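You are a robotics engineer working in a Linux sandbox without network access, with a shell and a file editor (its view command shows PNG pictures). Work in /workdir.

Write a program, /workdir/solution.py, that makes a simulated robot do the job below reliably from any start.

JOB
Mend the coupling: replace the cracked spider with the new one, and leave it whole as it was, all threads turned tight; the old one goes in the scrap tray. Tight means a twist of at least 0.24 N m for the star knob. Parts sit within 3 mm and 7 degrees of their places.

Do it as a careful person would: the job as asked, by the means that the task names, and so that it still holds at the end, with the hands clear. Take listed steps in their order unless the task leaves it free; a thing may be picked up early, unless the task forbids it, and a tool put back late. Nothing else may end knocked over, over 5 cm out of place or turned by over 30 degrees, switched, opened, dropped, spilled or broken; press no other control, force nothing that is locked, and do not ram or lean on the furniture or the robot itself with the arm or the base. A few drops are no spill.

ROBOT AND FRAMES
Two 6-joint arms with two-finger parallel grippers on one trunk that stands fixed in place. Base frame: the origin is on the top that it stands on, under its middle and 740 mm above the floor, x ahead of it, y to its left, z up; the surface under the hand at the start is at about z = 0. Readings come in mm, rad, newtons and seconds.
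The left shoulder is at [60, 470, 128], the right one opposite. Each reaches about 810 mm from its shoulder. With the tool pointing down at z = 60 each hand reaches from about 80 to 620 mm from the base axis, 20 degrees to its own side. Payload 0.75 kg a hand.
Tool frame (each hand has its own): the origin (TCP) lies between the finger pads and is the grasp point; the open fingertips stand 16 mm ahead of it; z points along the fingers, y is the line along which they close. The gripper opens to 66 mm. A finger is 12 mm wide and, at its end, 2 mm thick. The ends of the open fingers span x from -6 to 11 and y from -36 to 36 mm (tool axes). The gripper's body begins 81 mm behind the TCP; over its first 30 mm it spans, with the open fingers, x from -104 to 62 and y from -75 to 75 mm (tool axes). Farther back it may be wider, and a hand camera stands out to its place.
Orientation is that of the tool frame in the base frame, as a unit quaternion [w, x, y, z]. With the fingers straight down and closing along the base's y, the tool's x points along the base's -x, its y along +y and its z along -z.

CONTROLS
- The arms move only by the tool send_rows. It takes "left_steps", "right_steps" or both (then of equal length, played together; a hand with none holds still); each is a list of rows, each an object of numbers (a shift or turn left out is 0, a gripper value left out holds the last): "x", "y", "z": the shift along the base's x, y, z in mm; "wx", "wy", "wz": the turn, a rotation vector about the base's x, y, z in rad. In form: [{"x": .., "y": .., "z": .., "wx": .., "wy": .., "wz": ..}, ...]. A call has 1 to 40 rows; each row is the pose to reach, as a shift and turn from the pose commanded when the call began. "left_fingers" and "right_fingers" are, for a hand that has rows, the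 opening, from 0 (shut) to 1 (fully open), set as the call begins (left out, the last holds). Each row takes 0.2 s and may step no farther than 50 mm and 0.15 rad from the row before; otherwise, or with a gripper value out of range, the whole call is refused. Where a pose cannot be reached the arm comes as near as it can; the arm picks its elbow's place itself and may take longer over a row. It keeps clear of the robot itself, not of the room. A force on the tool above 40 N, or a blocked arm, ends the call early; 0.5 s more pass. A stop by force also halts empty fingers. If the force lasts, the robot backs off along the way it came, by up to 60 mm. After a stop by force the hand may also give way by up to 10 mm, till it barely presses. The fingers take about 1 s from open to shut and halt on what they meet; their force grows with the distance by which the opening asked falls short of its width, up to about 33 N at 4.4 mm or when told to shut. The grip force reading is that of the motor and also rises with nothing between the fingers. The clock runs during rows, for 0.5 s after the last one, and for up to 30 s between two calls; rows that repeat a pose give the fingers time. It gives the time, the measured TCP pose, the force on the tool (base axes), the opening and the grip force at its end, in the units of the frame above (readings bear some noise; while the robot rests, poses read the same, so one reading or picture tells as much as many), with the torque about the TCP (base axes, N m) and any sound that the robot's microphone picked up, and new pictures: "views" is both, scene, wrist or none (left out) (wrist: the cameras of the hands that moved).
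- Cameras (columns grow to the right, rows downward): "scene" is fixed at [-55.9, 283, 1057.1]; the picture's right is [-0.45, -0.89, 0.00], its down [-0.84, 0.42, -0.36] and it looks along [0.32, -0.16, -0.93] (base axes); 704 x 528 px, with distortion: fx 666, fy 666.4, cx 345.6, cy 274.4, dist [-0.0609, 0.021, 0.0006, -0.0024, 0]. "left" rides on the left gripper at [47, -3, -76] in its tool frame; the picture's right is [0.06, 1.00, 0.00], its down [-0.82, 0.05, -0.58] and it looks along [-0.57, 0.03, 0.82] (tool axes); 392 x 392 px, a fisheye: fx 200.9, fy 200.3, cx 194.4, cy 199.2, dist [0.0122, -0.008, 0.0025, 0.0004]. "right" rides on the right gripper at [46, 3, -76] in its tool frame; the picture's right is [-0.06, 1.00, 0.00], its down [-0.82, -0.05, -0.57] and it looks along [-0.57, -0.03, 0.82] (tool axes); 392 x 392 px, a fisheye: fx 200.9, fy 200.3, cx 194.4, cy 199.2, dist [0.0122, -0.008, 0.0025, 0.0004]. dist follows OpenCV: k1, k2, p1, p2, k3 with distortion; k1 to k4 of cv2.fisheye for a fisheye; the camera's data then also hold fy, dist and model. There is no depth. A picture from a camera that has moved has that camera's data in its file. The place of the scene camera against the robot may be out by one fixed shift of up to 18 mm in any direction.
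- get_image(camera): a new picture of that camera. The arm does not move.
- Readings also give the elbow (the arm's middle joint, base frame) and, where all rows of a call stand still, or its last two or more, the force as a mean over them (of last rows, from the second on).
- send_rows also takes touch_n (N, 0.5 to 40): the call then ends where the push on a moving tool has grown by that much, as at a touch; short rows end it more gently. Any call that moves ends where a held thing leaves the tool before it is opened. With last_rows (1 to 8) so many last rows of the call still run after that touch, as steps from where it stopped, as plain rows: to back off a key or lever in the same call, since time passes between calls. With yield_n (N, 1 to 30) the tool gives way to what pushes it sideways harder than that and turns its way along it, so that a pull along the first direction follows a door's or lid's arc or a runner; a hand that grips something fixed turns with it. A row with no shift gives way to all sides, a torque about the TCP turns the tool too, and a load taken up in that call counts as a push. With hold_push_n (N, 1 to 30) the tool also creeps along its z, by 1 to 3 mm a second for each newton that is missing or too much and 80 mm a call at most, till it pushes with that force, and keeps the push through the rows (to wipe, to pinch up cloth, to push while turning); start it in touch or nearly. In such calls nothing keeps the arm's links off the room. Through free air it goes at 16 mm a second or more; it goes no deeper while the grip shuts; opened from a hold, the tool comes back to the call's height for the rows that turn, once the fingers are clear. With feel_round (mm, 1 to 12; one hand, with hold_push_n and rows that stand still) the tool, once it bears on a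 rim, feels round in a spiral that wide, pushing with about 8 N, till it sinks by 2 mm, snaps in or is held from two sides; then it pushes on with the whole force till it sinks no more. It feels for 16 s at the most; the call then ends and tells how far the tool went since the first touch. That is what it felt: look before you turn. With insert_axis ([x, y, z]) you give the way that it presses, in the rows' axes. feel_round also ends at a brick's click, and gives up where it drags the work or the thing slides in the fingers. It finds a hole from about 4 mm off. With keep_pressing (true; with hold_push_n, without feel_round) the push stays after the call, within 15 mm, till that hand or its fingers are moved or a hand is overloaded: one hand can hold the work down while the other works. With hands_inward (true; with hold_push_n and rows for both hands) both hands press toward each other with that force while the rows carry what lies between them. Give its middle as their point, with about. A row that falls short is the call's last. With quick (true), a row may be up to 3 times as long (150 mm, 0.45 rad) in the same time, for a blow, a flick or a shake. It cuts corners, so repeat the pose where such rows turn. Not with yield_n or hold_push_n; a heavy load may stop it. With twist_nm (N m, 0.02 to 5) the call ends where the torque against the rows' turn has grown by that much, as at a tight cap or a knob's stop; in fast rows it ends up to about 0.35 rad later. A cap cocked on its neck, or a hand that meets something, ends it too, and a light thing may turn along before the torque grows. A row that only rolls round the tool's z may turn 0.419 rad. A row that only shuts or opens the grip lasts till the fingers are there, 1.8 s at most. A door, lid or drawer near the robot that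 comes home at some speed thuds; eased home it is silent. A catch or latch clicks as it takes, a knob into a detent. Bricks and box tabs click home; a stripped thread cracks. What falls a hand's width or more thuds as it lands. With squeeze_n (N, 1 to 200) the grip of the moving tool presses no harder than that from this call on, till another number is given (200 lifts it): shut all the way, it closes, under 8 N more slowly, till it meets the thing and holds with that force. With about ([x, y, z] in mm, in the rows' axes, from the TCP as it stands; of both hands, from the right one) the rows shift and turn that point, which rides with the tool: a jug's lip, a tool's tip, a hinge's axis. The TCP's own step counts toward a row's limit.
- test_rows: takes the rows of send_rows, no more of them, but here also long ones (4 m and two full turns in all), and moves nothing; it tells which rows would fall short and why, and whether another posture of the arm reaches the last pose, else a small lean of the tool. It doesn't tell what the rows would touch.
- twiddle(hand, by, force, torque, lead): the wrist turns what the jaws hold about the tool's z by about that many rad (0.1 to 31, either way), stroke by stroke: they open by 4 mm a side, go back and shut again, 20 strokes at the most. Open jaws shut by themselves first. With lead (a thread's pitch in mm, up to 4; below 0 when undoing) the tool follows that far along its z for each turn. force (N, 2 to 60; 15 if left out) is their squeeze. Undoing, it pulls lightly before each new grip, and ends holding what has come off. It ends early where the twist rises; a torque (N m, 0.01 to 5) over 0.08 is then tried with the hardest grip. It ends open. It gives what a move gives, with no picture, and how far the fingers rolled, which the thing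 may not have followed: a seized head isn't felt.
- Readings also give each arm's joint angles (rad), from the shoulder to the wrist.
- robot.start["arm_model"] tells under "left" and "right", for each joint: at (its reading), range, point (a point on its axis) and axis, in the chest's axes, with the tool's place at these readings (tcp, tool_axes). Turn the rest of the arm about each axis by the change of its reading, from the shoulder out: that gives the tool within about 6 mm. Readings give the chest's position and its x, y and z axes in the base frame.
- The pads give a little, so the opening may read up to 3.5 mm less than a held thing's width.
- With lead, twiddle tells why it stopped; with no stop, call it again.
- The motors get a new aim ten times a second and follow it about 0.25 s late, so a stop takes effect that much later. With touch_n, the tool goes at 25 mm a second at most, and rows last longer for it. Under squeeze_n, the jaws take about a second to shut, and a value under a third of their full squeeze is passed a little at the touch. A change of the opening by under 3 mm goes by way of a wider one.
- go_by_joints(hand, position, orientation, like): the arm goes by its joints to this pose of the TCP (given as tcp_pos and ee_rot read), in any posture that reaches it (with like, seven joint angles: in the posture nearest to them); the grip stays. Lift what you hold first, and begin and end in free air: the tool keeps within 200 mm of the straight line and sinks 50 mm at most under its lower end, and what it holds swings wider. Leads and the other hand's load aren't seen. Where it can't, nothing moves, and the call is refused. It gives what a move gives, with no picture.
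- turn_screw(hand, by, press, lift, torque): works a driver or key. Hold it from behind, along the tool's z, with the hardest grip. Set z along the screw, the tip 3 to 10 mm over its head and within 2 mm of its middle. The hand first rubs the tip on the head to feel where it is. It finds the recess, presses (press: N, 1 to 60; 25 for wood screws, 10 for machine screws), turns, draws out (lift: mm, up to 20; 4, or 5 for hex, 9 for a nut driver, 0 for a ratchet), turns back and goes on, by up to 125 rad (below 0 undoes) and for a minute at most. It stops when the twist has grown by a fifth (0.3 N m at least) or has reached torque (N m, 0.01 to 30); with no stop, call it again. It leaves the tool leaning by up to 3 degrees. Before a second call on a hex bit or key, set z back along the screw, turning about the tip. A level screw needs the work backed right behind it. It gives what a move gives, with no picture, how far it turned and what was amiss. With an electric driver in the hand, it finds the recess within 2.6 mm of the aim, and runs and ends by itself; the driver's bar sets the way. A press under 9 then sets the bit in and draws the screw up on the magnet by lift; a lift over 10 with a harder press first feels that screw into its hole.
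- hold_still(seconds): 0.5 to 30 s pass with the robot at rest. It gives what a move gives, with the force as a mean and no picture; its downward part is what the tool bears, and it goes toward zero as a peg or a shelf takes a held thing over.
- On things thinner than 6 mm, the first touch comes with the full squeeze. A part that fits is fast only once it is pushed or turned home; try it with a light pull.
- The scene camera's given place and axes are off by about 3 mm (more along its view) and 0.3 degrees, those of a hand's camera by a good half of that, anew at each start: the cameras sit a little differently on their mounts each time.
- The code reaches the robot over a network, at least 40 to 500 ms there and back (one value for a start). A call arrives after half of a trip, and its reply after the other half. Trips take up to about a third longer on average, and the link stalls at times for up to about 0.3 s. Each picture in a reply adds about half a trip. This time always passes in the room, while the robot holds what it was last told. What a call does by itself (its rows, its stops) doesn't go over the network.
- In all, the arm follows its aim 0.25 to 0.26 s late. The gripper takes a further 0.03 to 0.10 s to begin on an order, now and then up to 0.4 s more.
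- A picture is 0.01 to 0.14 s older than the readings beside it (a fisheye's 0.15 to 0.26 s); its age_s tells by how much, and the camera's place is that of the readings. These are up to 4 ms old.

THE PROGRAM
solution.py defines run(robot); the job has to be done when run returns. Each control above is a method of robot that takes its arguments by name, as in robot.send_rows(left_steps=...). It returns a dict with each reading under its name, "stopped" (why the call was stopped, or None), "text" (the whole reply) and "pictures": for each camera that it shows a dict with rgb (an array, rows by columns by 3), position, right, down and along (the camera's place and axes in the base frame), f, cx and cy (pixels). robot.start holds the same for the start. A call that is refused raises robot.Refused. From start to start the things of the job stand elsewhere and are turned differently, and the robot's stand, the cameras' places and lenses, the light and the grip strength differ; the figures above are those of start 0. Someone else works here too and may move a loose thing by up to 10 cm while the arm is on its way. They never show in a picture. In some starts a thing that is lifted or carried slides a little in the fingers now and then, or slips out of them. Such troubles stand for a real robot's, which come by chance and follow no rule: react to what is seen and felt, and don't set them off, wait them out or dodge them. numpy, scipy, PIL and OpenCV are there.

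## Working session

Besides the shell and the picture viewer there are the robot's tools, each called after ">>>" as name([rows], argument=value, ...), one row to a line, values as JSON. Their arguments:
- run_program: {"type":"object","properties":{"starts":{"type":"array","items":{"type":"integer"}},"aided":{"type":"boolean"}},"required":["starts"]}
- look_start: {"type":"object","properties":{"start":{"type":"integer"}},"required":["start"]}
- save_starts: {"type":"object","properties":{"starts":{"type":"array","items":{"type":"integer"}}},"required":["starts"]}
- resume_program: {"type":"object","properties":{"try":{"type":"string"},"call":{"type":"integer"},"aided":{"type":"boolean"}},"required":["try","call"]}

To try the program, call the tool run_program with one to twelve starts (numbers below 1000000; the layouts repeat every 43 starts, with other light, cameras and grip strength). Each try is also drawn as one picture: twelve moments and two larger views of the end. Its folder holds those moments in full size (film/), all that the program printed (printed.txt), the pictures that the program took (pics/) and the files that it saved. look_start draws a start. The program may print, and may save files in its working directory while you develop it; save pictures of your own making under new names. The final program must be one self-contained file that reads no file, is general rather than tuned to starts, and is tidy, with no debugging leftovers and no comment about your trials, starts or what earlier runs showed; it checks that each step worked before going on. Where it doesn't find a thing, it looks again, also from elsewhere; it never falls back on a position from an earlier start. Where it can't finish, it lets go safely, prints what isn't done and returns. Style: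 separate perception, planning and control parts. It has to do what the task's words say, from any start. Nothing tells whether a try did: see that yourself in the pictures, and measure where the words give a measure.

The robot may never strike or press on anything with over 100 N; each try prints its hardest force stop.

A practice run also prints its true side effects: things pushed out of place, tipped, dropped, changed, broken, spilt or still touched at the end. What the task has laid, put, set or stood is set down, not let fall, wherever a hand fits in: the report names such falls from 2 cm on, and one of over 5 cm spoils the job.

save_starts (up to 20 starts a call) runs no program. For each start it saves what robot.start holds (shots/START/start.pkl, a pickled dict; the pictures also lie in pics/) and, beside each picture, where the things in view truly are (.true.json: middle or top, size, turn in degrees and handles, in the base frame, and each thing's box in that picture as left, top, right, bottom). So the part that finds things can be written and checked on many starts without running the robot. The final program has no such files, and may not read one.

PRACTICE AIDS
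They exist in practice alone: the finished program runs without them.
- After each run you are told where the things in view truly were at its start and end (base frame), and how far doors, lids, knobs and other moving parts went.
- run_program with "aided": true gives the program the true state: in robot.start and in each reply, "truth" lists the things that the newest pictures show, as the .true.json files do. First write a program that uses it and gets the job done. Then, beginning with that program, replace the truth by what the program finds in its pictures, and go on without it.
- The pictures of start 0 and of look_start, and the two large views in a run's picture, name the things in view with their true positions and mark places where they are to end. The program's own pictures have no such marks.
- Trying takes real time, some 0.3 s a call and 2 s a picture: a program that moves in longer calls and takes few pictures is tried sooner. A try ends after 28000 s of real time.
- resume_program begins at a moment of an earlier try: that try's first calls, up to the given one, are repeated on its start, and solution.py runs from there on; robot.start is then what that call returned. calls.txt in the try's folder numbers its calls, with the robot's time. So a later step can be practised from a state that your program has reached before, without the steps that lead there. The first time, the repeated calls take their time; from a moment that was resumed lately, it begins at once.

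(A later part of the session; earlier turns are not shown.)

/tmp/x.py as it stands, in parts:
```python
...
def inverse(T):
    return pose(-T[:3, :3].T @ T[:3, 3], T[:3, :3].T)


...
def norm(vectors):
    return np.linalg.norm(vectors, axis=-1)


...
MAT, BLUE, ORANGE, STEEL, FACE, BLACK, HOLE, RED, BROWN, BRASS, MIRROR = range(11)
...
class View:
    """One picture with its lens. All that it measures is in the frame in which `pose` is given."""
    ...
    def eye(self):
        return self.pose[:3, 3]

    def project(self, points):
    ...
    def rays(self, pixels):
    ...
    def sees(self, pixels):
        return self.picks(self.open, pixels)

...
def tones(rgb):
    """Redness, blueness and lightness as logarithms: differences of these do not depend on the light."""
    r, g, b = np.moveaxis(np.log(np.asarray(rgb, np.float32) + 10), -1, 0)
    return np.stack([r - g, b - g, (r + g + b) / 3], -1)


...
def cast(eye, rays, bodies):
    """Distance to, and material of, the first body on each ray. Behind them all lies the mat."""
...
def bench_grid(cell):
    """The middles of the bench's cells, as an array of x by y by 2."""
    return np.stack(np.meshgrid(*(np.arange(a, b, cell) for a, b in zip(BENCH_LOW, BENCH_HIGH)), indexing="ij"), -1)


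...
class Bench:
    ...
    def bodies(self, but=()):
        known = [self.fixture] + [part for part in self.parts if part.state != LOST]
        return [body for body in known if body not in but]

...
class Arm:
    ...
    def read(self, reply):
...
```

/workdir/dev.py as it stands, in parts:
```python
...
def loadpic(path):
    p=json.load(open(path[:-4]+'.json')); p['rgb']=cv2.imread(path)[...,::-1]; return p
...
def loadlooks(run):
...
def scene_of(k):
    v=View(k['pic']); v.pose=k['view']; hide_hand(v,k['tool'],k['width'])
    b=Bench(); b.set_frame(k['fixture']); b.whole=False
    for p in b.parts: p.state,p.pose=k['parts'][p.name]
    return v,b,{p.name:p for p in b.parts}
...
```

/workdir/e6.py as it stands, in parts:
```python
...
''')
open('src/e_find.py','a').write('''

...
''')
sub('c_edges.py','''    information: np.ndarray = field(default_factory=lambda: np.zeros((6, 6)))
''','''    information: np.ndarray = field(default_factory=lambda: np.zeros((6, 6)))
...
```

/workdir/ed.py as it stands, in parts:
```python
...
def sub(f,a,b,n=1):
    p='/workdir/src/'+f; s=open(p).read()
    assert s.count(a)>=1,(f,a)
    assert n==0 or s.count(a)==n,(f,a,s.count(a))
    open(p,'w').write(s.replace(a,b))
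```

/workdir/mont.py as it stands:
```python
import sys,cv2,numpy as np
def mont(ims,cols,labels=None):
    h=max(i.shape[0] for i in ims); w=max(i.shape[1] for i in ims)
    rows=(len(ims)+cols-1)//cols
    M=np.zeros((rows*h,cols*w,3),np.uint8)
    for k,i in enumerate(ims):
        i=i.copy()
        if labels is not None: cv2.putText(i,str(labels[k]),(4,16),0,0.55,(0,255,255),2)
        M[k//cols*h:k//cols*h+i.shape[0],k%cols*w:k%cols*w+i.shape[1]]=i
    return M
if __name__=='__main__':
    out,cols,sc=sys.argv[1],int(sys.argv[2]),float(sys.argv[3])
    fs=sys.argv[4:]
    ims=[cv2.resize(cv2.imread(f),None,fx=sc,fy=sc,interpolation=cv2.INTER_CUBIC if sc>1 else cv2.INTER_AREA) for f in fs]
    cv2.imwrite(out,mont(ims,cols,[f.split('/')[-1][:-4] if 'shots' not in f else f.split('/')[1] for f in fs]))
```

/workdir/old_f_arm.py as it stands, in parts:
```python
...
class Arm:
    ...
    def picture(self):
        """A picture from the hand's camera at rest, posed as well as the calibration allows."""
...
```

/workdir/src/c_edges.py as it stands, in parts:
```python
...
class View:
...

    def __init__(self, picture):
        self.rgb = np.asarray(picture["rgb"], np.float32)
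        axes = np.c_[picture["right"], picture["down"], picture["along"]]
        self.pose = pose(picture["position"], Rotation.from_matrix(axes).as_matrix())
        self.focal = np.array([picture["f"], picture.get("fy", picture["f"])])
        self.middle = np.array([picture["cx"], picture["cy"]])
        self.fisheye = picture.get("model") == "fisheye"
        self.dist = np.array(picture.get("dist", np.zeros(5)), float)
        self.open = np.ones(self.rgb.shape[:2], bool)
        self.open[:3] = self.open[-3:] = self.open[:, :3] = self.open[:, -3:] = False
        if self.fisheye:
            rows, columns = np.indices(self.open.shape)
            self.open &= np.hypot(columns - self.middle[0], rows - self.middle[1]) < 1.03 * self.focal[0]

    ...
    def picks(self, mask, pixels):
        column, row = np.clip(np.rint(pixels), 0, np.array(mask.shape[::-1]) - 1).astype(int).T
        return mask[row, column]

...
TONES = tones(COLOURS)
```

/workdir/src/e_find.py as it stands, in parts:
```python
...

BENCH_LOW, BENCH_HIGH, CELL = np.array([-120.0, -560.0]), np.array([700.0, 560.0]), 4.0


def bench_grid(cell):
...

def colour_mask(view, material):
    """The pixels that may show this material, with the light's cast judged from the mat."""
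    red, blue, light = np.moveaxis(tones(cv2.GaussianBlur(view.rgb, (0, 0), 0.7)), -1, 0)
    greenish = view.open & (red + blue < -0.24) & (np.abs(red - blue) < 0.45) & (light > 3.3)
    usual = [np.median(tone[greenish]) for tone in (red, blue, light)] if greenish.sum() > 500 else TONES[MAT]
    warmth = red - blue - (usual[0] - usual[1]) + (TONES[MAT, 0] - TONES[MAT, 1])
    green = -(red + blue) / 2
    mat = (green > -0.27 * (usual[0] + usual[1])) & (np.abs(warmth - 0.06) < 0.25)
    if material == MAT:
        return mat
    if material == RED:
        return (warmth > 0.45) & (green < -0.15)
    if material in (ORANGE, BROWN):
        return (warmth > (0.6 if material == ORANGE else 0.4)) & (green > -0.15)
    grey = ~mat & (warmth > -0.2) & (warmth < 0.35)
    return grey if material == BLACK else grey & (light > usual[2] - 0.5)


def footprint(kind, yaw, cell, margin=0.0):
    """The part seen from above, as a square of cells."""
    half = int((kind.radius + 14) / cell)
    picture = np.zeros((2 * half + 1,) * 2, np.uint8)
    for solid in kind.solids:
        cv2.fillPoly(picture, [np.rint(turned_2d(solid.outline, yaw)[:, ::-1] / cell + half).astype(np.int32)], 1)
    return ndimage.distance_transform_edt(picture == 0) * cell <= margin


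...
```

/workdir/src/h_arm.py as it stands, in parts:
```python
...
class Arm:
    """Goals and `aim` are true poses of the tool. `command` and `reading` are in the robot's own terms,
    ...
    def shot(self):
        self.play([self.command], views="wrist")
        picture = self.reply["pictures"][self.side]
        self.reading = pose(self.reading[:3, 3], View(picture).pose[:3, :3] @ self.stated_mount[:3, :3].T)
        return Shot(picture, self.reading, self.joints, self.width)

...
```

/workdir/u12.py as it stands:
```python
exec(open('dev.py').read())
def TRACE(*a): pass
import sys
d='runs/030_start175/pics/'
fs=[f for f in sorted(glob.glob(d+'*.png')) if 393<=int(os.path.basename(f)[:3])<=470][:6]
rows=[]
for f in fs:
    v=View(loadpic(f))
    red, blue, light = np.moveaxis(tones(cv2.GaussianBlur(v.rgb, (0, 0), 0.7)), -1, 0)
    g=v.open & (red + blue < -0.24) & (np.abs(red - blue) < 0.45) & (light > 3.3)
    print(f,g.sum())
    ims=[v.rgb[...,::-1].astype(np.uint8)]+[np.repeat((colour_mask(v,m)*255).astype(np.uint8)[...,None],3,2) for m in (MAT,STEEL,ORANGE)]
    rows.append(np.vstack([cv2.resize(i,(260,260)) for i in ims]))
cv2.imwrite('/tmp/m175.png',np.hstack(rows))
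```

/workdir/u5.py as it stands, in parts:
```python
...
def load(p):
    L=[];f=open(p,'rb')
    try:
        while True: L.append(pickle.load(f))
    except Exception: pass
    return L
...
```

View /tmp/m175.png

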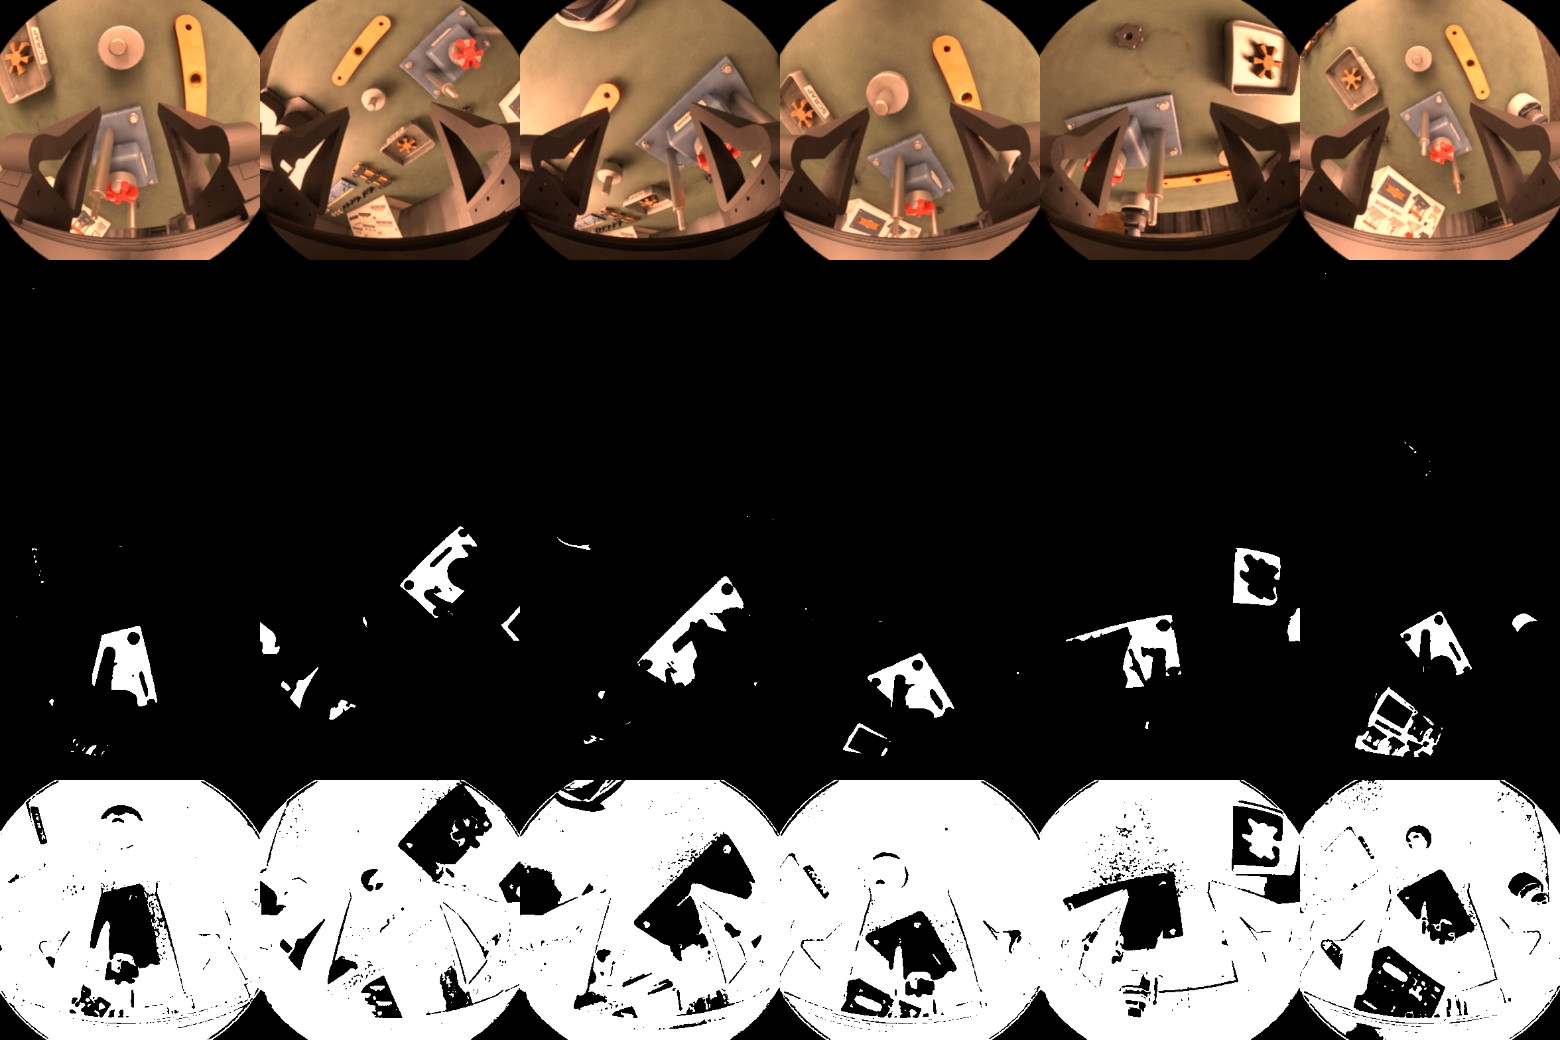

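```bash
cd /workdir && sed -n 1,135p src/i_job.py; sed -n 30,85p src/h_arm.py; ls runs/*/looks.pkl | wc -l; ls shots | wc -l; ls runs | tr '\n' ' '
```

```text
# ======================================================================================
# Control, part 2: looking, picking up, setting down and fitting.
# ======================================================================================

REST = (230.0, 440.0, 290.0)
ROCKING = (0, 1, 2, -1, -2, -3, -4, 3, 4, 0)   # turns, in units of its play, that coax a part in where it catches
LOOKOUTS = [((200, 300, 280), 0), ((170, 170, 260), -40), ((230, 170, 250), -95), ((170, 190, 260), 80)]
MORE_LOOKOUTS = [((300, 220, 250), -60), ((290, 200, 250), -150), ((280, 300, 270), 50), ((220, 250, 250), -170)]


def mirrored(arm, position, yaw=0.0):
    """A pose given for the left arm, on this arm's side."""
    sign = np.sign(arm.kinematics.shoulder[1])
    return tool_pose(np.multiply(position, (1, sign, 1)), sign * yaw * DEG)


def hand_view(arm, shot):
    view = View(shot.picture)
    tool = nudged(shot.reading, arm.calibration.predict(shot.joints)[0])
    view.pose = tool @ arm.mount
    hide_hand(view, tool, shot.width)
    return view


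class Worker:
    def __init__(self, robot):
        self.robot, self.bench = robot, Bench()
        self.arms = [Arm(robot, side) for side in ("left", "right")]

    def other(self, arm):
        return self.arms[arm is self.arms[0]]

    def holder(self, part):
        return next((arm for arm in self.arms if arm.part is part), None)

    # ---- looking ----

    def tour(self, arm, lookouts):
        """Take a shot from each of these high places, and from them find the camera's true place on the hand."""
        shots = []
        arm.resync()
        for position, yaw in lookouts:
            arm.follow([mirrored(arm, position, yaw)])
            shots.append(arm.shot())
        arm.follow([mirrored(arm, REST)])
        arm.resting = True
        arm.mount = true_mount([(View(shot.picture), shot.width) for shot in shots], arm.stated_mount)
        TRACE('mount', (arm.mount - arm.stated_mount)[:3, 3])
        return [(arm, shot) for shot in shots]

    def survey(self):
        """Look over the bench with all cameras, and find the fixture, the new spider and the tray."""
        bench, shots = self.bench, []
        for arm in self.arms:
            arm.follow([mirrored(arm, REST)], FULL_OPENING)
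        for lookouts in (LOOKOUTS, MORE_LOOKOUTS):
            shots += self.tour(self.arms[0], lookouts) + self.tour(self.arms[1], lookouts)
            fixture = sight_fixture([hand_view(arm, shot) for arm, shot in shots], assembly(bench.landmarks))
            if fixture is not None:
                break
        else:
            raise Failure("the coupling was not found")
        bench.set_frame(fixture)
        for arm, shot in shots:
            self.learn(arm, shot)
        bench.set_frame(best_frame(fixture, [arm.calibration for arm in self.arms]))
        TRACE('F', bench.fixture.pose[:3, 3], yaw_of(bench.fixture.pose) / DEG)
        views = [hand_view(arm, shot) for arm, shot in shots] + self.overview()
        for view in views:
            bench.ground.carve(view)
        for part in (bench.new_spider, bench.tray):
            self.locate(part, views)
        for body in bench.bodies():
            bench.ground.plain |= ndimage.binary_dilation(shadow(body.corners()), iterations=3)
        bench.landmarks = []

    def locate(self, part, views):
        """Find a part for the first time, in these views or in further ones."""
        further = ([view] for view in self.sweep(self.bench.fixture.pose[:3, 3]))
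        if not any(self.bench.search(some, part) for some in itertools.chain([views], further)):
            raise Failure(f"the {part.name} was not found")

    def overview(self):
        """The scene camera's view, if the fixture shows well enough in it to put its pose right."""
        view = View(self.robot.get_image(camera="scene")["pictures"]["scene"])
        covariance = np.diag(np.square([8, 8, 8, 0.003, 0.003, 0.015]))
        found = self.bench.register(view, self.bench.fixture.pose[:3, 3], covariance)
        if found:
            view.pose = found[0] @ view.pose
        return [view] if found else []

    def learn(self, arm, shot):
        """Calibrate the arm on what this shot shows of the fixture."""
        error, covariance = arm.calibration.predict(shot.joints)
        tool = nudged(shot.reading, error)
        if arm.part:
            arm.part.pose = tool @ arm.grip
        found = self.bench.register(hand_view(arm, shot), tool[:3, 3], covariance)
        if found:
            arm.calibration.add(shot.joints, difference(found[0] @ tool, shot.reading), found[1].information)

    def look(self, arm, fresh_grip=False):
        """Take a picture, and learn from it where the hand is and how it holds its part."""
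        shot = arm.shot()
        self.feel_grip(arm)
        self.learn(arm, shot)
        view = hand_view(arm, shot)
        self.bench.ground.carve(view)
        if arm.part:
            arm.grip = self.bench.measure_grip(view, arm.part, arm.tool, arm.grip, fresh_grip)
        return view

    def feel_grip(self, arm):
        part = arm.part
        if part and abs(arm.width - part.kind.grip_width) > 7:
            part.pose, part.state, arm.part = arm.tool @ arm.grip, LOST, None
            raise Mishap(f"the {part.name} is no longer in the fingers")

    def look_from(self, arm, goal):
        self.travel(arm, goal, None if arm.part else FULL_OPENING)
        return self.look(arm)

    def sweep(self, position):
        """Views of the bench, from over this position at first and then from farther and farther off."""
        for arm in (arm for arm in self.arms if not arm.resting):
            if arm.tool[2, 3] < 110:
                arm.rise(110 - arm.tool[2, 3])
            yield self.look(arm)
        arm = self.nearest_arm(position)
        for tool in plan_looks(self.bench, arm.kinematics, position, ((20, 230), (100, 200))):
            yield self.look_from(arm, tool)
        for lookouts, arm in itertools.product((LOOKOUTS, MORE_LOOKOUTS), (arm, self.other(arm))):
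            yield from (self.look_from(arm, mirrored(arm, *lookout)) for lookout in lookouts)

class Arm:
    """Goals and `aim` are true poses of the tool. `command` and `reading` are in the robot's own terms,
    which are slightly wrong."""

    def __init__(self, robot, side):
        start = robot.start
        self.robot, self.side = robot, side
        chest = pose(start["chest position"], np.array(start["chest axes"]).T)
        self.kinematics = Kinematics(start["arm_model"][side], chest)
        self.calibration = Calibration(self.kinematics)
        self.read(start)
        self.command = self.aim = tool_pose(self.reading[:3, 3], tool_yaw(self.reading))
        self.trim, self.trimmings, self.lag, self.unsure = np.zeros(6), 0, np.zeros(6), False
        self.mount = self.stated_mount = inverse(self.reading) @ View(start["pictures"][side]).pose
        self.part, self.grip, self.resting = None, None, False

    def call(self, control, **arguments):
        try:
            self.read(control(**arguments))
        except self.robot.Refused as refusal:
            raise Mishap(f"a move of the {self.side} arm was refused: {refusal}") from refusal

    def read(self, reply):
        w, x, y, z = reply[self.side + "_ee_rot"]
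        self.reading = pose(reply[self.side + "_tcp_pos"], Rotation.from_quat([x, y, z, w]).as_matrix())
        self.joints = np.array(reply[self.side + "_joint angles"])[self.kinematics.moving]
        self.width = reply[self.side + "_width"]
        self.force = np.array(reply[self.side + "_wrist_force"])
        self.twist = reply[self.side + "_torque"][2]
        self.reply = reply

    @property
    def tool(self):
        return nudged(self.reading, self.calibration.predict(self.joints)[0])

    def hull(self, opening=0.0):
        """Points, in the tool frame, on the hand, opened at least this widely, and on what it holds."""
        points = hand_points(max(self.width, opening))
        return np.vstack([points, apply(self.grip, part_points(self.part.kind))]) if self.part else points

    def shot(self):
        self.play([self.command], views="wrist")
        picture = self.reply["pictures"][self.side]
        self.reading = pose(self.reading[:3, 3], View(picture).pose[:3, :3] @ self.stated_mount[:3, :3].T)
        return Shot(picture, self.reading, self.joints, self.width)

    def play(self, poses, opening=None, may_stop=False, **options):
        """Send commanded poses as rows. Returns why the call was stopped, where that is allowed."""
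        if opening is not None:
            options[self.side + "_fingers"] = float(np.clip(opening / FULL_OPENING, 0, 1))
        self.resting = False
        for first in range(0, len(poses), 40):
            chunk = [self.kinematics.within_reach(T) for T in poses[first:first + 40]]
            rows = [dict(zip(ROW_KEYS, map(float, difference(T, self.command)))) for T in chunk]
            self.call(self.robot.send_rows, **{self.side + "_steps": rows}, **options)
149
46
002_start1 005_start0 006_start0 006_start2 006_start4 006_start7 007_start0 007_start2 008_start21 009_start21 010_start21 010_start3 010_start5 011_start0 011_start21 012_start21 013_start0 013_start1 013_start10 013_start11 013_start2 013_start3 013_start4 013_start5 013_start6 013_start7 013_start8 013_start9 014_start1 014_start11 014_start12 014_start13 014_start14 014_start15 014_start16 014_start17 014_start18 014_start19 014_start20 014_start3 015_start14 016_start15 016_start21 016_start22 016_start23 016_start24 016_start25 016_start26 016_start27 016_start28 016_start29 016_start30 016_start31 017_start24 017_start25 017_start31 017_start32 017_start33 017_start34 017_start35 017_start36 017_start37 017_start38 017_start39 017_start40 018_start0 018_start10 018_start2 018_start3 018_start4 018_start41 018_start42 018_start5 018_start6 018_start7 018_start8 018_start9 019_start0 019_start10 019_start2 019_start39 019_start4 019_start41 019_start42 019_start5 019_start6 019_start7 019_start8 019_start9 020_start0 020_start10 020_start12 020_start14 020_start17 020_start19 020_start2 020_start22 020_start4 020_start5 020_start7 020_start8 021_start1 021_start10 021_start11 021_start13 021_start15 021_start16 021_start18 021_start20 021_start23 021_start3 021_start6 021_start9 022_start10 022_start15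 022_start16 022_start21 022_start24 022_start25 022_start26 022_start27 022_start28 022_start29 022_start3 022_start30 023_start46 023_start53 023_start58 023_start64 023_start67 023_start68 023_start72 023_start73 023_start74 023_start78 023_start82 023_start88 024_start100 024_start86 024_start87 024_start90 024_start91 024_start92 024_start93 024_start94 024_start95 024_start97 024_start98 024_start99 025_start145 025_start146 025_start147 025_start148 025_start149 025_start151 025_start152 025_start155 025_start156 025_start157 025_start161 025_start162 026_start148 027_start148 027_start34 027_start36 027_start37 027_start38 027_start40 027_start41 027_start42 028_start13 028_start148 028_start20 028_start34 028_start36 028_start7 028_start9 029_start36 030_start172 030_start173 030_start174 030_start175 030_start176 030_start177 030_start178 030_start179 030_start180 030_start181 030_start182 030_start183 
```

```bash
cd /workdir && cat > u13.py <<'E'
from dev import *
import dev,multiprocessing as mp
dev.TRACE=lambda *a:None
def mode(view):
    g=bench_grid(8.0).reshape(-1,2); g=g[(g[:,0]>60)&(g[:,0]<480)&(np.abs(g[:,1])<380)]
    px=view.project(np.c_[g,np.zeros(len(g))]); ok=view.sees(px)
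    t=tones(cv2.GaussianBlur(view.rgb,(0,0),1.5))[np.rint(px[ok,1]).astype(int),np.rint(px[ok,0]).astype(int)]
    t=t[t[:,2]>3.6]
    if len(t)<50: return np.full(3,np.nan)
    d=norm(t[::4,None,:2]-t[None,::4,:2]); c=t[::4][(d<0.04).sum(1).argmax()]
    return np.median(t[norm(t[:,:2]-c[:2])<0.06],0)
def one(run):
    cv2.setNumThreads(1)
    try: K=loadlooks(run)
    except Exception as e: return []
    out={}
    for k in K[::3]:
        try: v,b,P=scene_of(k)
        except Exception: continue
        rr,cc=np.mgrid[6:330:5,6:386:5]; px=np.c_[cc.ravel(),rr.ravel()].astype(float); px=px[v.sees(px)]
        T=tones(cv2.GaussianBlur(v.rgb,(0,0),0.7))
        ms=[cast(v.eye,v.rays(px+o),b.bodies())[1] for o in ((0,0),(3,0),(-3,0),(0,3),(0,-3))]
        same=np.all([m==ms[0] for m in ms],0)
        t=T[px[:,1].astype(int),px[:,0].astype(int)]
        o=out.setdefault(k['side'],{})
        o.setdefault('mat',[]).append(mode(v)[None])
        for name,m in (('steel',STEEL),('black',BLACK),('orange',ORANGE),('red',RED),('brown',BROWN),('blue',BLUE)):
            o.setdefault(name,[]).append(t[same&(ms[0]==m)])
    return [(run,s,{n:np.nanmedian(np.vstack(x),0) if len(np.vstack(x)) else np.full(3,np.nan) for n,x in o.items()}) for s,o in out.items()]
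if __name__=='__main__':
    runs={}
    for d in sorted(glob.glob('runs/0[12]*/looks.pkl')):
        r=d.split('/')[1]
        if r[:3]>='019' and r[:3]<'026': runs[r.split('start')[1]]=r
    with mp.Pool(2) as p: R=sum(p.map(one,list(runs.values()),1),[])
    pickle.dump(R,open('/tmp/mats.pkl','wb')); print(len(R))
E
time python3 u13.py 2>&1 | tail -5
cat > u14.py <<'E'
import pickle,numpy as np,cv2
R=pickle.load(open('/tmp/mats.pkl','rb'))
wg=lambda t:np.array([t[0]-t[1],-(t[0]+t[1])/2,t[2]])
names=['mat','steel','black','orange','red','brown','blue']
A={n:np.array([wg(r[2][n]) for r in R]) for n in names}
np.set_printoptions(precision=2,suppress=True,linewidth=200)
for n in names:
    a=A[n]; ok=np.isfinite(a).all(1); m=A['mat'][ok]; a=a[ok]
    X=np.c_[np.ones(len(m)),m[:,0]-np.median(m[:,0]),m[:,1]-np.median(m[:,1])]
    s=n+f' n{len(a)} '
    for j,l in enumerate(('warm','green')):
        c=np.linalg.lstsq(X,a[:,j],rcond=None)[0]; s+=f'{l} {c} sd {np.std(a[:,j]-X@c):.3f} range {np.percentile(a[:,j],[0,100])} | '
    print(s)
o=np.argsort(A['mat'][:,1])
for i in list(o[:6])+list(o[-4:]): print(R[i][0],R[i][1],*[f'{n} {A[n][i][:2]}' for n in names[:5]])
E
python3 u14.py
```

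```text
116
mat n116 warm [ 0.04  1.   -0.  ] sd 0.000 range [-0.15  0.17] | green [0.12 0.   1.  ] sd 0.000 range [0.03 0.16] | 
steel n116 warm [ 0.11  0.98 -0.02] sd 0.031 range [-0.09  0.3 ] | green [ 0.03 -0.01  0.45] sd 0.012 range [-0.01  0.06] | 
black n114 warm [ 0.11  0.96 -0.05] sd 0.020 range [-0.14  0.24] | green [ 0.02 -0.04  0.49] sd 0.014 range [-0.04  0.1 ] | 
orange n114 warm [1.06 1.06 0.44] sd 0.185 range [0.37 1.43] | green [0.12 0.04 0.23] sd 0.032 range [0.02 0.23] | 
red n103 warm [1.15 0.61 0.62] sd 0.116 range [0.75 1.48] | green [-0.42  0.12  0.18] sd 0.040 range [-0.52 -0.28] | 
brown n94 warm [0.67 1.01 0.03] sd 0.015 range [0.47 0.79] | green [0.07 0.05 0.35] sd 0.012 range [0.03 0.1 ] | 
blue n116 warm [-0.25  1.01 -0.15] sd 0.027 range [-0.48 -0.1 ] | green [ 0.   -0.01  0.38] sd 0.011 range [-0.03  0.03] | 
022_start16 left mat [-0.02  0.03] steel [0.08 0.03] black [0.07 0.03] orange [1.26 0.16] red [ 1.29 -0.46]
022_start30 left mat [0.   0.04] steel [0.06 0.02] black [0.04 0.01] orange [1.17 0.11] red [ 1.15 -0.45]
020_start5 left mat [-0.03  0.06] steel [ 0.04 -0.  ] black [ 0.05 -0.01] orange [0.85 0.15] red [ 0.94 -0.38]
024_start95 left mat [0.11 0.08] steel [0.2  0.02] black [0.19 0.  ] orange [1.09 0.11] red [ 1.07 -0.38]
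021_start23 left mat [-0.14  0.09] steel [-0.07  0.05] black [-0.08  0.05] orange [1.   0.13] red [ 0.93 -0.4 ]
020_start4 right mat [-0.04  0.09] steel [-0.    0.01] black [0.05 0.02] orange [nan nan] red [nan nan]
022_start3 left mat [-0.    0.14] steel [0.06 0.06] black [0.07 0.05] orange [1.08 0.11] red [ 1.15 -0.41]
023_start46 left mat [-0.01  0.15] steel [0.05 0.06] black [0.05 0.05] orange [1.14 0.17] red [ 1.15 -0.41]
021_start1 right mat [0.14 0.15] steel [0.19 0.06] black [0.19 0.04] orange [1.   0.11] red [nan nan]
022_start15 left mat [0.07 0.16] steel [0.14 0.05] black [0.12 0.04] orange [1.04 0.14] red [ 1.25 -0.42]
real	0m56.847s
user	1m46.708s
sys	0m2.675s
```

```bash
cd /workdir && cat > u15.py <<'E'
from u13 import *
wg=lambda t:np.array([t[0]-t[1],-(t[0]+t[1])/2,t[2]])
d='runs/030_start175/pics/'
v=View(loadpic(d+'393_right.png')); T=tones(cv2.GaussianBlur(v.rgb,(0,0),2))
s=392/260
for n,(x,y) in dict(hub=(110,50),hub2=(122,32),mat=(75,40),mat2=(150,85),mat3=(230,70),bridge=(192,50),blue=(140,140),red=(125,195),brown=(17,58),body=(130,245)).items():
    print(n,v.rgb[int(y*s),int(x*s)],wg(T[int(y*s),int(x*s)]))
for cam in ('left','right','scene'):
    print(cam,np.array([wg(mode(View(loadpic(f)))) for f in sorted(glob.glob(d+f'*_{cam}.png'))[:6]]).T)
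# start picture alone against the later ones
rows=[]
for r in sorted(glob.glob('runs/0[123]*_start*')):
    for cam in('left','right','scene'):
        fs=sorted(glob.glob(f'{r}/pics/*_{cam}.png'))[:5]
        if len(fs)<2 or r[5:8]<'021': continue
        M=np.array([wg(mode(View(loadpic(f)))) for f in fs]); rows.append((r,cam,M[0],np.nanmedian(M[1:],0)))
e=np.array([a[2]-a[3] for a in rows]); print(len(e),np.nanpercentile(e,[0,1,5,50,95,99,100],axis=0).T, np.isnan(e).sum())
for i in np.argsort(-np.abs(e[:,0]))[:6]: print(*rows[i])
E
python3 u15.py
```

```text
hub [170. 108.  70.] [ 0.71 -0.03  5.  ]
hub2 [255. 189. 140.] [ 0.57 -0.    5.29]
mat [188. 146.  97.] [0.62 0.07 5.  ]
mat2 [164. 127.  83.] [0.62 0.07 4.88]
mat3 [183. 142.  93.] [0.62 0.07 5.  ]
bridge [255. 188.  89.] [1.02 0.21 5.14]
blue [148. 119. 109.] [ 0.28 -0.06  4.9 ]
red [253.  72.  45.] [ 1.57 -0.39  4.65]
brown [255. 164.  83.] [1.05 0.1  5.09]
body [121.  75.  53.] [ 0.64 -0.06  4.65]
left [[0.08 0.07 0.07 0.07 0.07 0.07]
 [0.1  0.12 0.13 0.12 0.13 0.13]
 [5.06 4.93 4.93 4.71 4.82 4.84]]
right [[0.63 0.62 0.63 0.62 0.62 0.62]
 [0.07 0.07 0.07 0.07 0.06 0.06]
 [4.88 4.89 4.83 4.8  4.88 4.97]]
scene [[0.18 0.19 0.18 0.18 0.18 0.18]
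 [0.13 0.12 0.13 0.13 0.13 0.13]
 [4.76 4.77 4.75 4.75 4.75 4.75]]
265 [[-0.07 -0.01 -0.01  0.    0.01  0.01  0.01]
 [-0.05 -0.02 -0.01 -0.    0.    0.04  0.13]
 [-0.21 -0.17 -0.14 -0.01  0.1   0.19  0.86]] 0
runs/024_start95 scene [0.05 0.09 4.77] [0.12 0.01 3.91]
runs/022_start25 scene [-0.05  0.12  4.52] [-0.03 -0.01  4.17]
runs/027_start42 left [0.01 0.12 4.65] [-0.01  0.12  4.73]
runs/023_start74 left [0.1  0.12 4.65] [0.08 0.13 4.83]
runs/024_start99 right [-0.04  0.11  4.83] [-0.06  0.11  4.81]
runs/023_start78 left [0.03 0.1  4.99] [0.04 0.12 4.99]
```

```bash
cd /workdir && cat > u16.py <<'E'
from u13 import *
wg=lambda t:np.array([t[0]-t[1],-(t[0]+t[1])/2,t[2]])
rows={}
for r in sorted(glob.glob('runs/0*_start*')):
    for cam in('left','right','scene'):
        f=f'{r}/pics/000_{cam}.png'
        if os.path.exists(f) and not os.path.exists(r+'/resumed'): rows.setdefault((int(r.split('start')[1]),cam),(f,wg(mode(View(loadpic(f))))))
a=np.array([x[1] for x in rows.values()]); print(len(a),np.percentile(a,[0,1,5,25,50,75,95,99,100],axis=0).T)
o=np.argsort(a[:,1]); L=list(rows.values()); ims=[]
for i in list(o[:8])+list(o[-4:]):
    print(*L[i]); ims.append(cv2.resize(cv2.imread(L[i][0]),(300,270)))
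cv2.imwrite('/tmp/lowg.png',np.vstack([np.hstack(ims[k:k+4]) for k in (0,4,8)]))
E
python3 u16.py
```

```text
Traceback (most recent call last):
  File "/workdir/u16.py", line 7, in <module>
    if os.path.exists(f) and not os.path.exists(r+'/resumed'): rows.setdefault((int(r.split('start')[1]),cam),(f,wg(mode(View(loadpic(f))))))
                                                                                                                              ~~~~~~~^^^
  File "/workdir/dev.py", line 18, in loadpic
    p=json.load(open(path[:-4]+'.json')); p['rgb']=cv2.imread(path)[...,::-1]; return p
                ~~~~^^^^^^^^^^^^^^^^^^^
FileNotFoundError: [Errno 2] No such file or directory: 'runs/002_start1/pics/000_scene.json'
```

View /tmp/lowg.png

```text
The path /tmp/lowg.png does not exist. Please provide a valid path.
```

```bash
cd /workdir && sed -i "s/if os.path.exists(f) and not os.path.exists(r+'\/resumed')/if os.path.exists(f[:-3]+'json')/" u16.py && python3 u16.py
```

```text
273 [[-0.16 -0.12 -0.08  0.    0.05  0.09  0.15  0.2   0.63]
 [ 0.05  0.08  0.09  0.11  0.13  0.14  0.15  0.16  0.17]
 [ 4.32  4.46  4.54  4.64  4.74  4.83  4.96  5.06  5.12]]
runs/016_start15/pics/000_scene.png [0.1  0.05 5.12]
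runs/030_start175/pics/000_right.png [0.63 0.07 4.88]
runs/025_start146/pics/000_right.png [-0.03  0.07  4.92]
runs/016_start31/pics/000_scene.png [-0.01  0.08  4.41]
runs/017_start35/pics/000_left.png [0.19 0.08 4.87]
runs/025_start146/pics/000_left.png [-0.05  0.08  4.95]
runs/024_start99/pics/000_left.png [0.01 0.09 4.8 ]
runs/023_start73/pics/000_right.png [-0.05  0.09  4.81]
runs/021_start1/pics/000_scene.png [0.17 0.16 4.89]
runs/021_start13/pics/000_scene.png [0.06 0.17 4.57]
runs/023_start88/pics/000_scene.png [0.15 0.17 4.51]
runs/025_start151/pics/000_scene.png [0.18 0.17 4.56]
```

View /tmp/lowg.png

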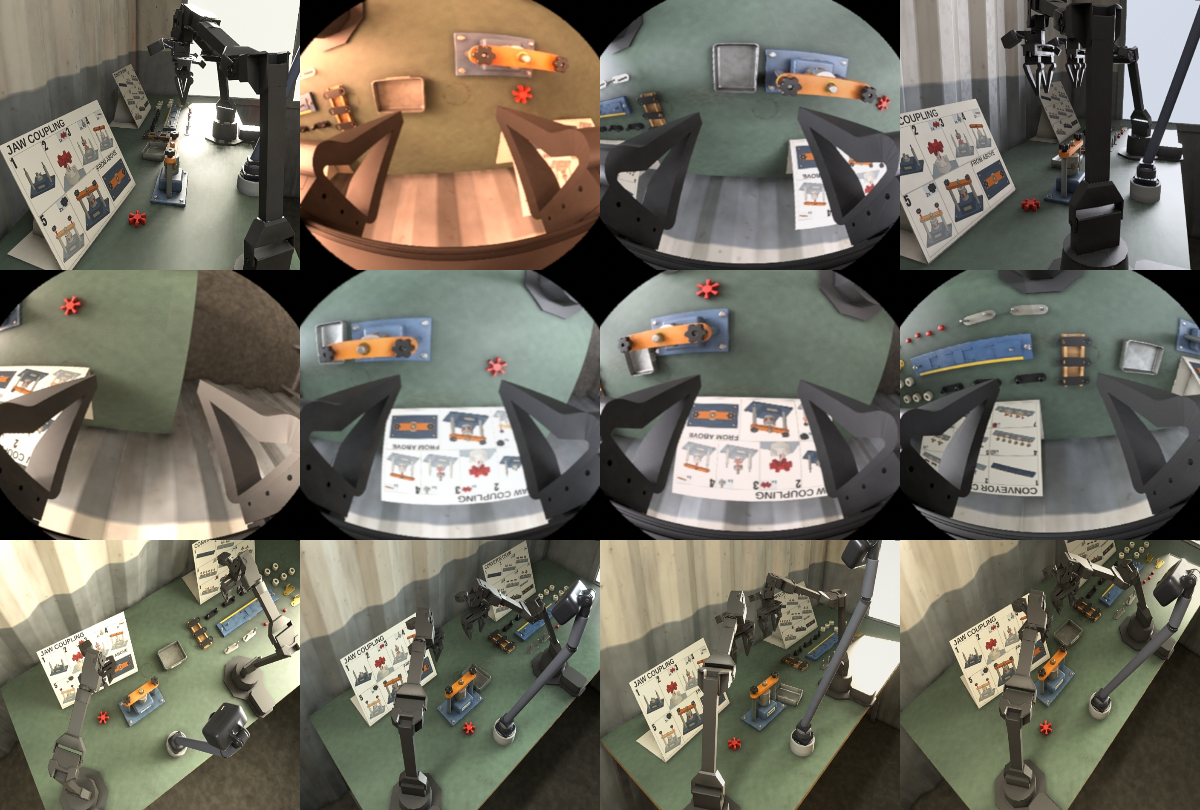

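```bash
cd /workdir && cp -r src bak/src_ctx12_start && python3 - <<'E'
from ed import sub
import re
s=open('src/e_find.py').read()
a=s.index('def colour_mask'); b=s.index('def footprint')
new='''def hues(view):
    """The warmth, greenness and lightness of each pixel, less the view's colour cast."""
    red, blue, light = np.moveaxis(tones(cv2.GaussianBlur(view.rgb, (0, 0), 0.7)), -1, 0)
    return red - blue - view.tint[0], -(red + blue) / 2 - view.tint[1], light


def tint_of(view):
    """The camera's colour cast, in warmth and greenness, judged from the mat: the greener half of the bench.
    Glare and pale colours also take from the mat's green, so only half of that change counts."""
    grid = bench_grid(8.0).reshape(-1, 2)
    grid = grid[(np.abs(grid - (270, 0)) < (210, 380)).all(1)]
    pixels = view.project(np.c_[grid, np.zeros(len(grid))])
    warmth, green, _ = (view.picks(hue, pixels[view.sees(pixels)]) for hue in hues(view))
    if len(green) < 50:
        return 0.0, 0.0
    mat = green >= np.median(green)
    return np.median(warmth[mat]) - MAT_WARMTH, (np.median(green[mat]) - MAT_GREEN) / 2


def colour_mask(view, material):
    """The pixels that may show this material."""
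    warmth, green, light = hues(view)
    mat = (green > 0.54 * MAT_GREEN) & (np.abs(warmth - MAT_WARMTH) < 0.25)
    if material == MAT:
        return mat
    if material == RED:
        return (warmth > 0.45) & (green < -0.15)
    if material in (ORANGE, BROWN):
        return (warmth > (0.6 if material == ORANGE else 0.4)) & (green > -0.15)
    grey = ~mat & (warmth > -0.2) & (warmth < 0.35)
    lit = light[mat & view.open & (light > 3.3)]
    return grey if material == BLACK else grey & (light > (np.median(lit) if len(lit) > 500 else TONES[MAT, 2]) - 0.5)


'''
s=s[:a]+new+s[b:]
s=s.replace("np.array([700.0, 560.0]), 4.0\n","np.array([700.0, 560.0]), 4.0\nMAT_WARMTH, MAT_GREEN = 0.06, 0.135\n")
open('src/e_find.py','w').write(s)
sub('c_edges.py','''    def __init__(self, picture):
        self.rgb = np.asarray(picture["rgb"], np.float32)''','''    def __init__(self, picture, tint=(0.0, 0.0)):
        self.rgb, self.tint = np.asarray(picture["rgb"], np.float32), tint''')
E
cat ed.py; cat > u17.py <<'E'
from u13 import *
wg=lambda t:np.array([t[0]-t[1],-(t[0]+t[1])/2,t[2]])
rows={}
for r in sorted(glob.glob('runs/0*_start*')):
    for cam in('left','right','scene'):
        f=f'{r}/pics/000_{cam}.png'; key=(int(r.split('start')[1]),cam)
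        if os.path.exists(f[:-3]+'json') and key not in rows:
            v=View(loadpic(f)); rows[key]=(f,wg(mode(v))[:2],np.array(tint_of(v))*[1,2]+[MAT_WARMTH,MAT_GREEN])
L=list(rows.values()); e=np.array([x[2]-x[1] for x in L]); np.set_printoptions(precision=3)
print(np.percentile(e,[0,1,5,50,95,99,100],axis=0).T); print(np.percentile([x[2] for x in L],[0,1,5,50,95,99,100],axis=0).T)
for i in np.argsort(-norm(e))[:6]: print(*L[i])
E
python3 u17.py
```

```text
import re
def sub(f,a,b,n=1):
    p='/workdir/src/'+f; s=open(p).read()
    assert s.count(a)>=1,(f,a)
    assert n==0 or s.count(a)==n,(f,a,s.count(a))
    open(p,'w').write(s.replace(a,b))
[[-0.018 -0.013 -0.007 -0.001  0.003  0.007  0.012]
 [-0.008 -0.002  0.001  0.003  0.009  0.012  0.028]]
[[-0.158 -0.118 -0.077  0.048  0.154  0.195  0.623]
 [ 0.071  0.082  0.098  0.129  0.154  0.165  0.174]]
runs/016_start15/pics/000_scene.png [0.104 0.048] [0.091 0.076]
runs/017_start35/pics/000_left.png [0.193 0.083] [0.179 0.107]
runs/021_start16/pics/000_right.png [0.046 0.128] [0.028 0.14 ]
runs/018_start42/pics/000_right.png [0.065 0.113] [0.05  0.121]
runs/018_start42/pics/000_left.png [0.006 0.12 ] [0.016 0.13 ]
runs/020_start19/pics/000_scene.png [0.026 0.129] [0.014 0.135]
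```

```bash
cd /workdir && python3 - <<'E'
from ed import sub
sub('e_find.py','MAT_WARMTH, MAT_GREEN = 0.06, 0.135','MAT_WARMTH, MAT_GREEN = 0.05, 0.13')
sub('e_find.py','green > 0.54 * MAT_GREEN','green > 0.55 * MAT_GREEN')
sub('h_arm.py','''        self.mount = self.stated_mount = inverse(self.reading) @ View(start["pictures"][side]).pose
''','''        view = View(start["pictures"][side])
        self.mount = self.stated_mount = inverse(self.reading) @ view.pose
        self.tint = tint_of(view)
''')
sub('i_job.py','''    view = View(shot.picture)
''','''    view = View(shot.picture, arm.tint)
''')
sub('i_job.py','''        self.arms = [Arm(robot, side) for side in ("left", "right")]
''','''        self.arms = [Arm(robot, side) for side in ("left", "right")]
        self.scene_tint = tint_of(View(robot.start["pictures"]["scene"]))
''')
sub('i_job.py','''View(self.robot.get_image(camera="scene")["pictures"]["scene"])''','''View(self.robot.get_image(camera="scene")["pictures"]["scene"], self.scene_tint)''')
s=open('dev.py').read()
s=s.replace("v=View(k['pic']); v.pose","v=View(k['pic'],tint_run(k['run'],k['side'])); v.pose")
s+='''
import functools
@functools.lru_cache(None)
def tint_run(run,cam):
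    f=f'/workdir/runs/{run}/pics/000_{cam}.png'
    if not os.path.exists(f[:-3]+'json'): f=sorted(glob.glob(f'/workdir/runs/{run}/pics/*_{cam}.png'))[0]
    return tint_of(View(loadpic(f)))
'''
open('dev.py','w').write(s)
E
cat t34.py | head -30; cat > u18.py <<'E'
from dev import *
import dev,multiprocessing as mp
dev.TRACE=lambda *a:None
src=open('bak/src_ctx12_start/e_find.py').read(); exec(src[src.index('def colour_mask'):src.index('def footprint')].replace('colour_mask','old_mask'))
def one(run):
    cv2.setNumThreads(1)
    try: K=loadlooks(run)
    except Exception as e: return []
    out={}
    for k in K[::4]:
        try: v,b,P=scene_of(k)
        except Exception: continue
        rr,cc=np.mgrid[6:330:5,6:386:5]; px=np.c_[cc.ravel(),rr.ravel()].astype(float); px=px[v.sees(px)]
        ms=[cast(v.eye,v.rays(px+o),b.bodies())[1] for o in ((0,0),(3,0),(-3,0),(0,3),(0,-3))]
        same=np.all([m==ms[0] for m in ms],0)
        r=v.rays(px); g=v.eye+r*(v.eye[2]/np.maximum(-r[:,2:],1e-3)); onb=(g[:,0]>110)&(g[:,0]<330)&(norm(g[:,:2]-k['fixture'][:2,3])<190)
        o=out.setdefault(k['side'],{})
        for name,m,q in (('mat=mat',MAT,MAT),('mat=steel',MAT,STEEL),('steel=steel',STEEL,STEEL),('steel=mat',STEEL,MAT),('black=black',BLACK,BLACK),('blue=mat',BLUE,MAT),('orange',ORANGE,ORANGE),('red',RED,RED),('brown',BROWN,BROWN)):
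            sel=px[same&(ms[0]==m)&(onb if m==MAT else True)]
            o[name]=o.get(name,0)+np.array([len(sel)]+[v.picks(f(v,q),sel).sum() for f in (old_mask,colour_mask)])
    return [(run,s,o) for s,o in out.items()]
if __name__=='__main__':
    runs={}
    for d in sorted(glob.glob('runs/0[12]*/looks.pkl')):
        r=d.split('/')[1]
        if r[:3]>='019' and r[:3]<'026': runs[r.split('start')[1]]=r
    with mp.Pool(2) as p: R=sum(p.map(one,list(runs.values()),1),[])
    for n in R[0][2]:
        a=np.array([r[2][n] for r in R if r[2][n][0]>40],float); a=a[:,1:]/a[:,:1]
        print(n,len(a),'old',np.percentile(a[:,0],[0,5,50,95,100]),'new',np.percentile(a[:,1],[0,5,50,95,100]))
E
time python3 u18.py
```

```text
from dev import *
import dev,re,multiprocessing as mp
dev.TRACE=lambda *a:None
TN={'left star knob':'star knob','right star knob':'star knob','bridge':'bearing bridge'}
def hunts(run):
    L=open(f'runs/{run}/trace.txt').read().split('\n'); K=loadlooks(run); g0=[x for x in K if x['ground'] is not None][0]
    out=[]; seen=set()
    for i,l in enumerate(L):
        m=re.match(r'\[(\d+)\] HUNT (.*)',l)
        if not m: continue
        c,name=int(m[1]),m[2]; ks=[k for k in K if k['call']>c and k['held'] is None][:4]
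        if not ks: continue
        tr=[t for k in ks for t in (k['truth'] or []) if t['name']==TN.get(name,name) and 'centre' in t]
        if not tr: continue
        last=ks[0]['parts'][name][1][:3,3]
        others=[p[1][:2,3] for n,p in ks[0]['parts'].items() if n!=name and 'knob' in n and 'knob' in name]
        tr=[t for t in tr if all(norm(np.array(t['centre'][:2])-o)>25 for o in others)]
        if not tr: continue
        t=tr[0]; key=(name,tuple(np.round(np.array(t['centre'])/10)))
        if key in seen: continue
        seen.add(key); out.append((run,c,name,ks,t,g0))
    return out
def scene(ks,g0,name):
    v,b,P=scene_of(ks[0]); b.ground.plain=g0['ground']==0; b.ground.height=np.array(g0['ground'],float)
    b0=scene_of(g0)[1]
    for body in b0.bodies(): b.ground.plain|=ndimage.binary_dilation(shadow(body.corners()),iterations=3)
    return [scene_of(k)[0] for k in ks],b,P[name]
def one(run):
    cv2.setNumThreads(1); res=[]
    for run,c,name,ks,t,g0 in hunts(run):
mat=mat 116 old [0.3  0.8  0.98 1.   1.  ] new [0.76 0.83 0.99 1.   1.  ]
mat=steel 116 old [0.   0.   0.01 0.19 0.66] new [0.   0.   0.01 0.16 0.24]
steel=steel 112 old [0.42 0.67 0.89 0.94 0.97] new [0.38 0.65 0.89 0.94 0.96]
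steel=mat 112 old [0.   0.   0.02 0.14 0.34] new [0.   0.   0.02 0.16 0.34]
black=black 108 old [0.68 0.83 0.93 0.96 0.98] new [0.68 0.79 0.92 0.96 0.97]
blue=mat 115 old [0.   0.   0.   0.   0.01] new [0.   0.   0.   0.   0.01]
orange 110 old [0.24 0.69 0.97 1.   1.  ] new [0.22 0.71 0.96 1.   1.  ]
red 77 old [0.74 0.9  1.   1.   1.  ] new [0.74 0.9  1.   1.   1.  ]
brown 92 old [0.76 0.98 1.   1.   1.  ] new [0.76 0.98 1.   1.   1.  ]
real	2m1.782s
user	2m53.191s
sys	1m0.578s
```

```bash
cd /workdir && sed -i "s/v=View(loadpic(f))/v=View(loadpic(f),tint_run('030_start175','right'))/" u12.py && python3 u12.py >/dev/null && python3 - <<'E'
import cv2
im=cv2.imread('/tmp/m175.png'); cv2.imwrite('/tmp/m175.png',cv2.resize(im,None,fx=0.7,fy=0.7,interpolation=cv2.INTER_AREA))
E
time python3 u1.py > /tmp/u1_new.txt; wc -l /tmp/u1_new.txt
```

```text
113 /tmp/u1_new.txt
real	3m4.199s
user	5m46.252s
sys	0m7.536s
```

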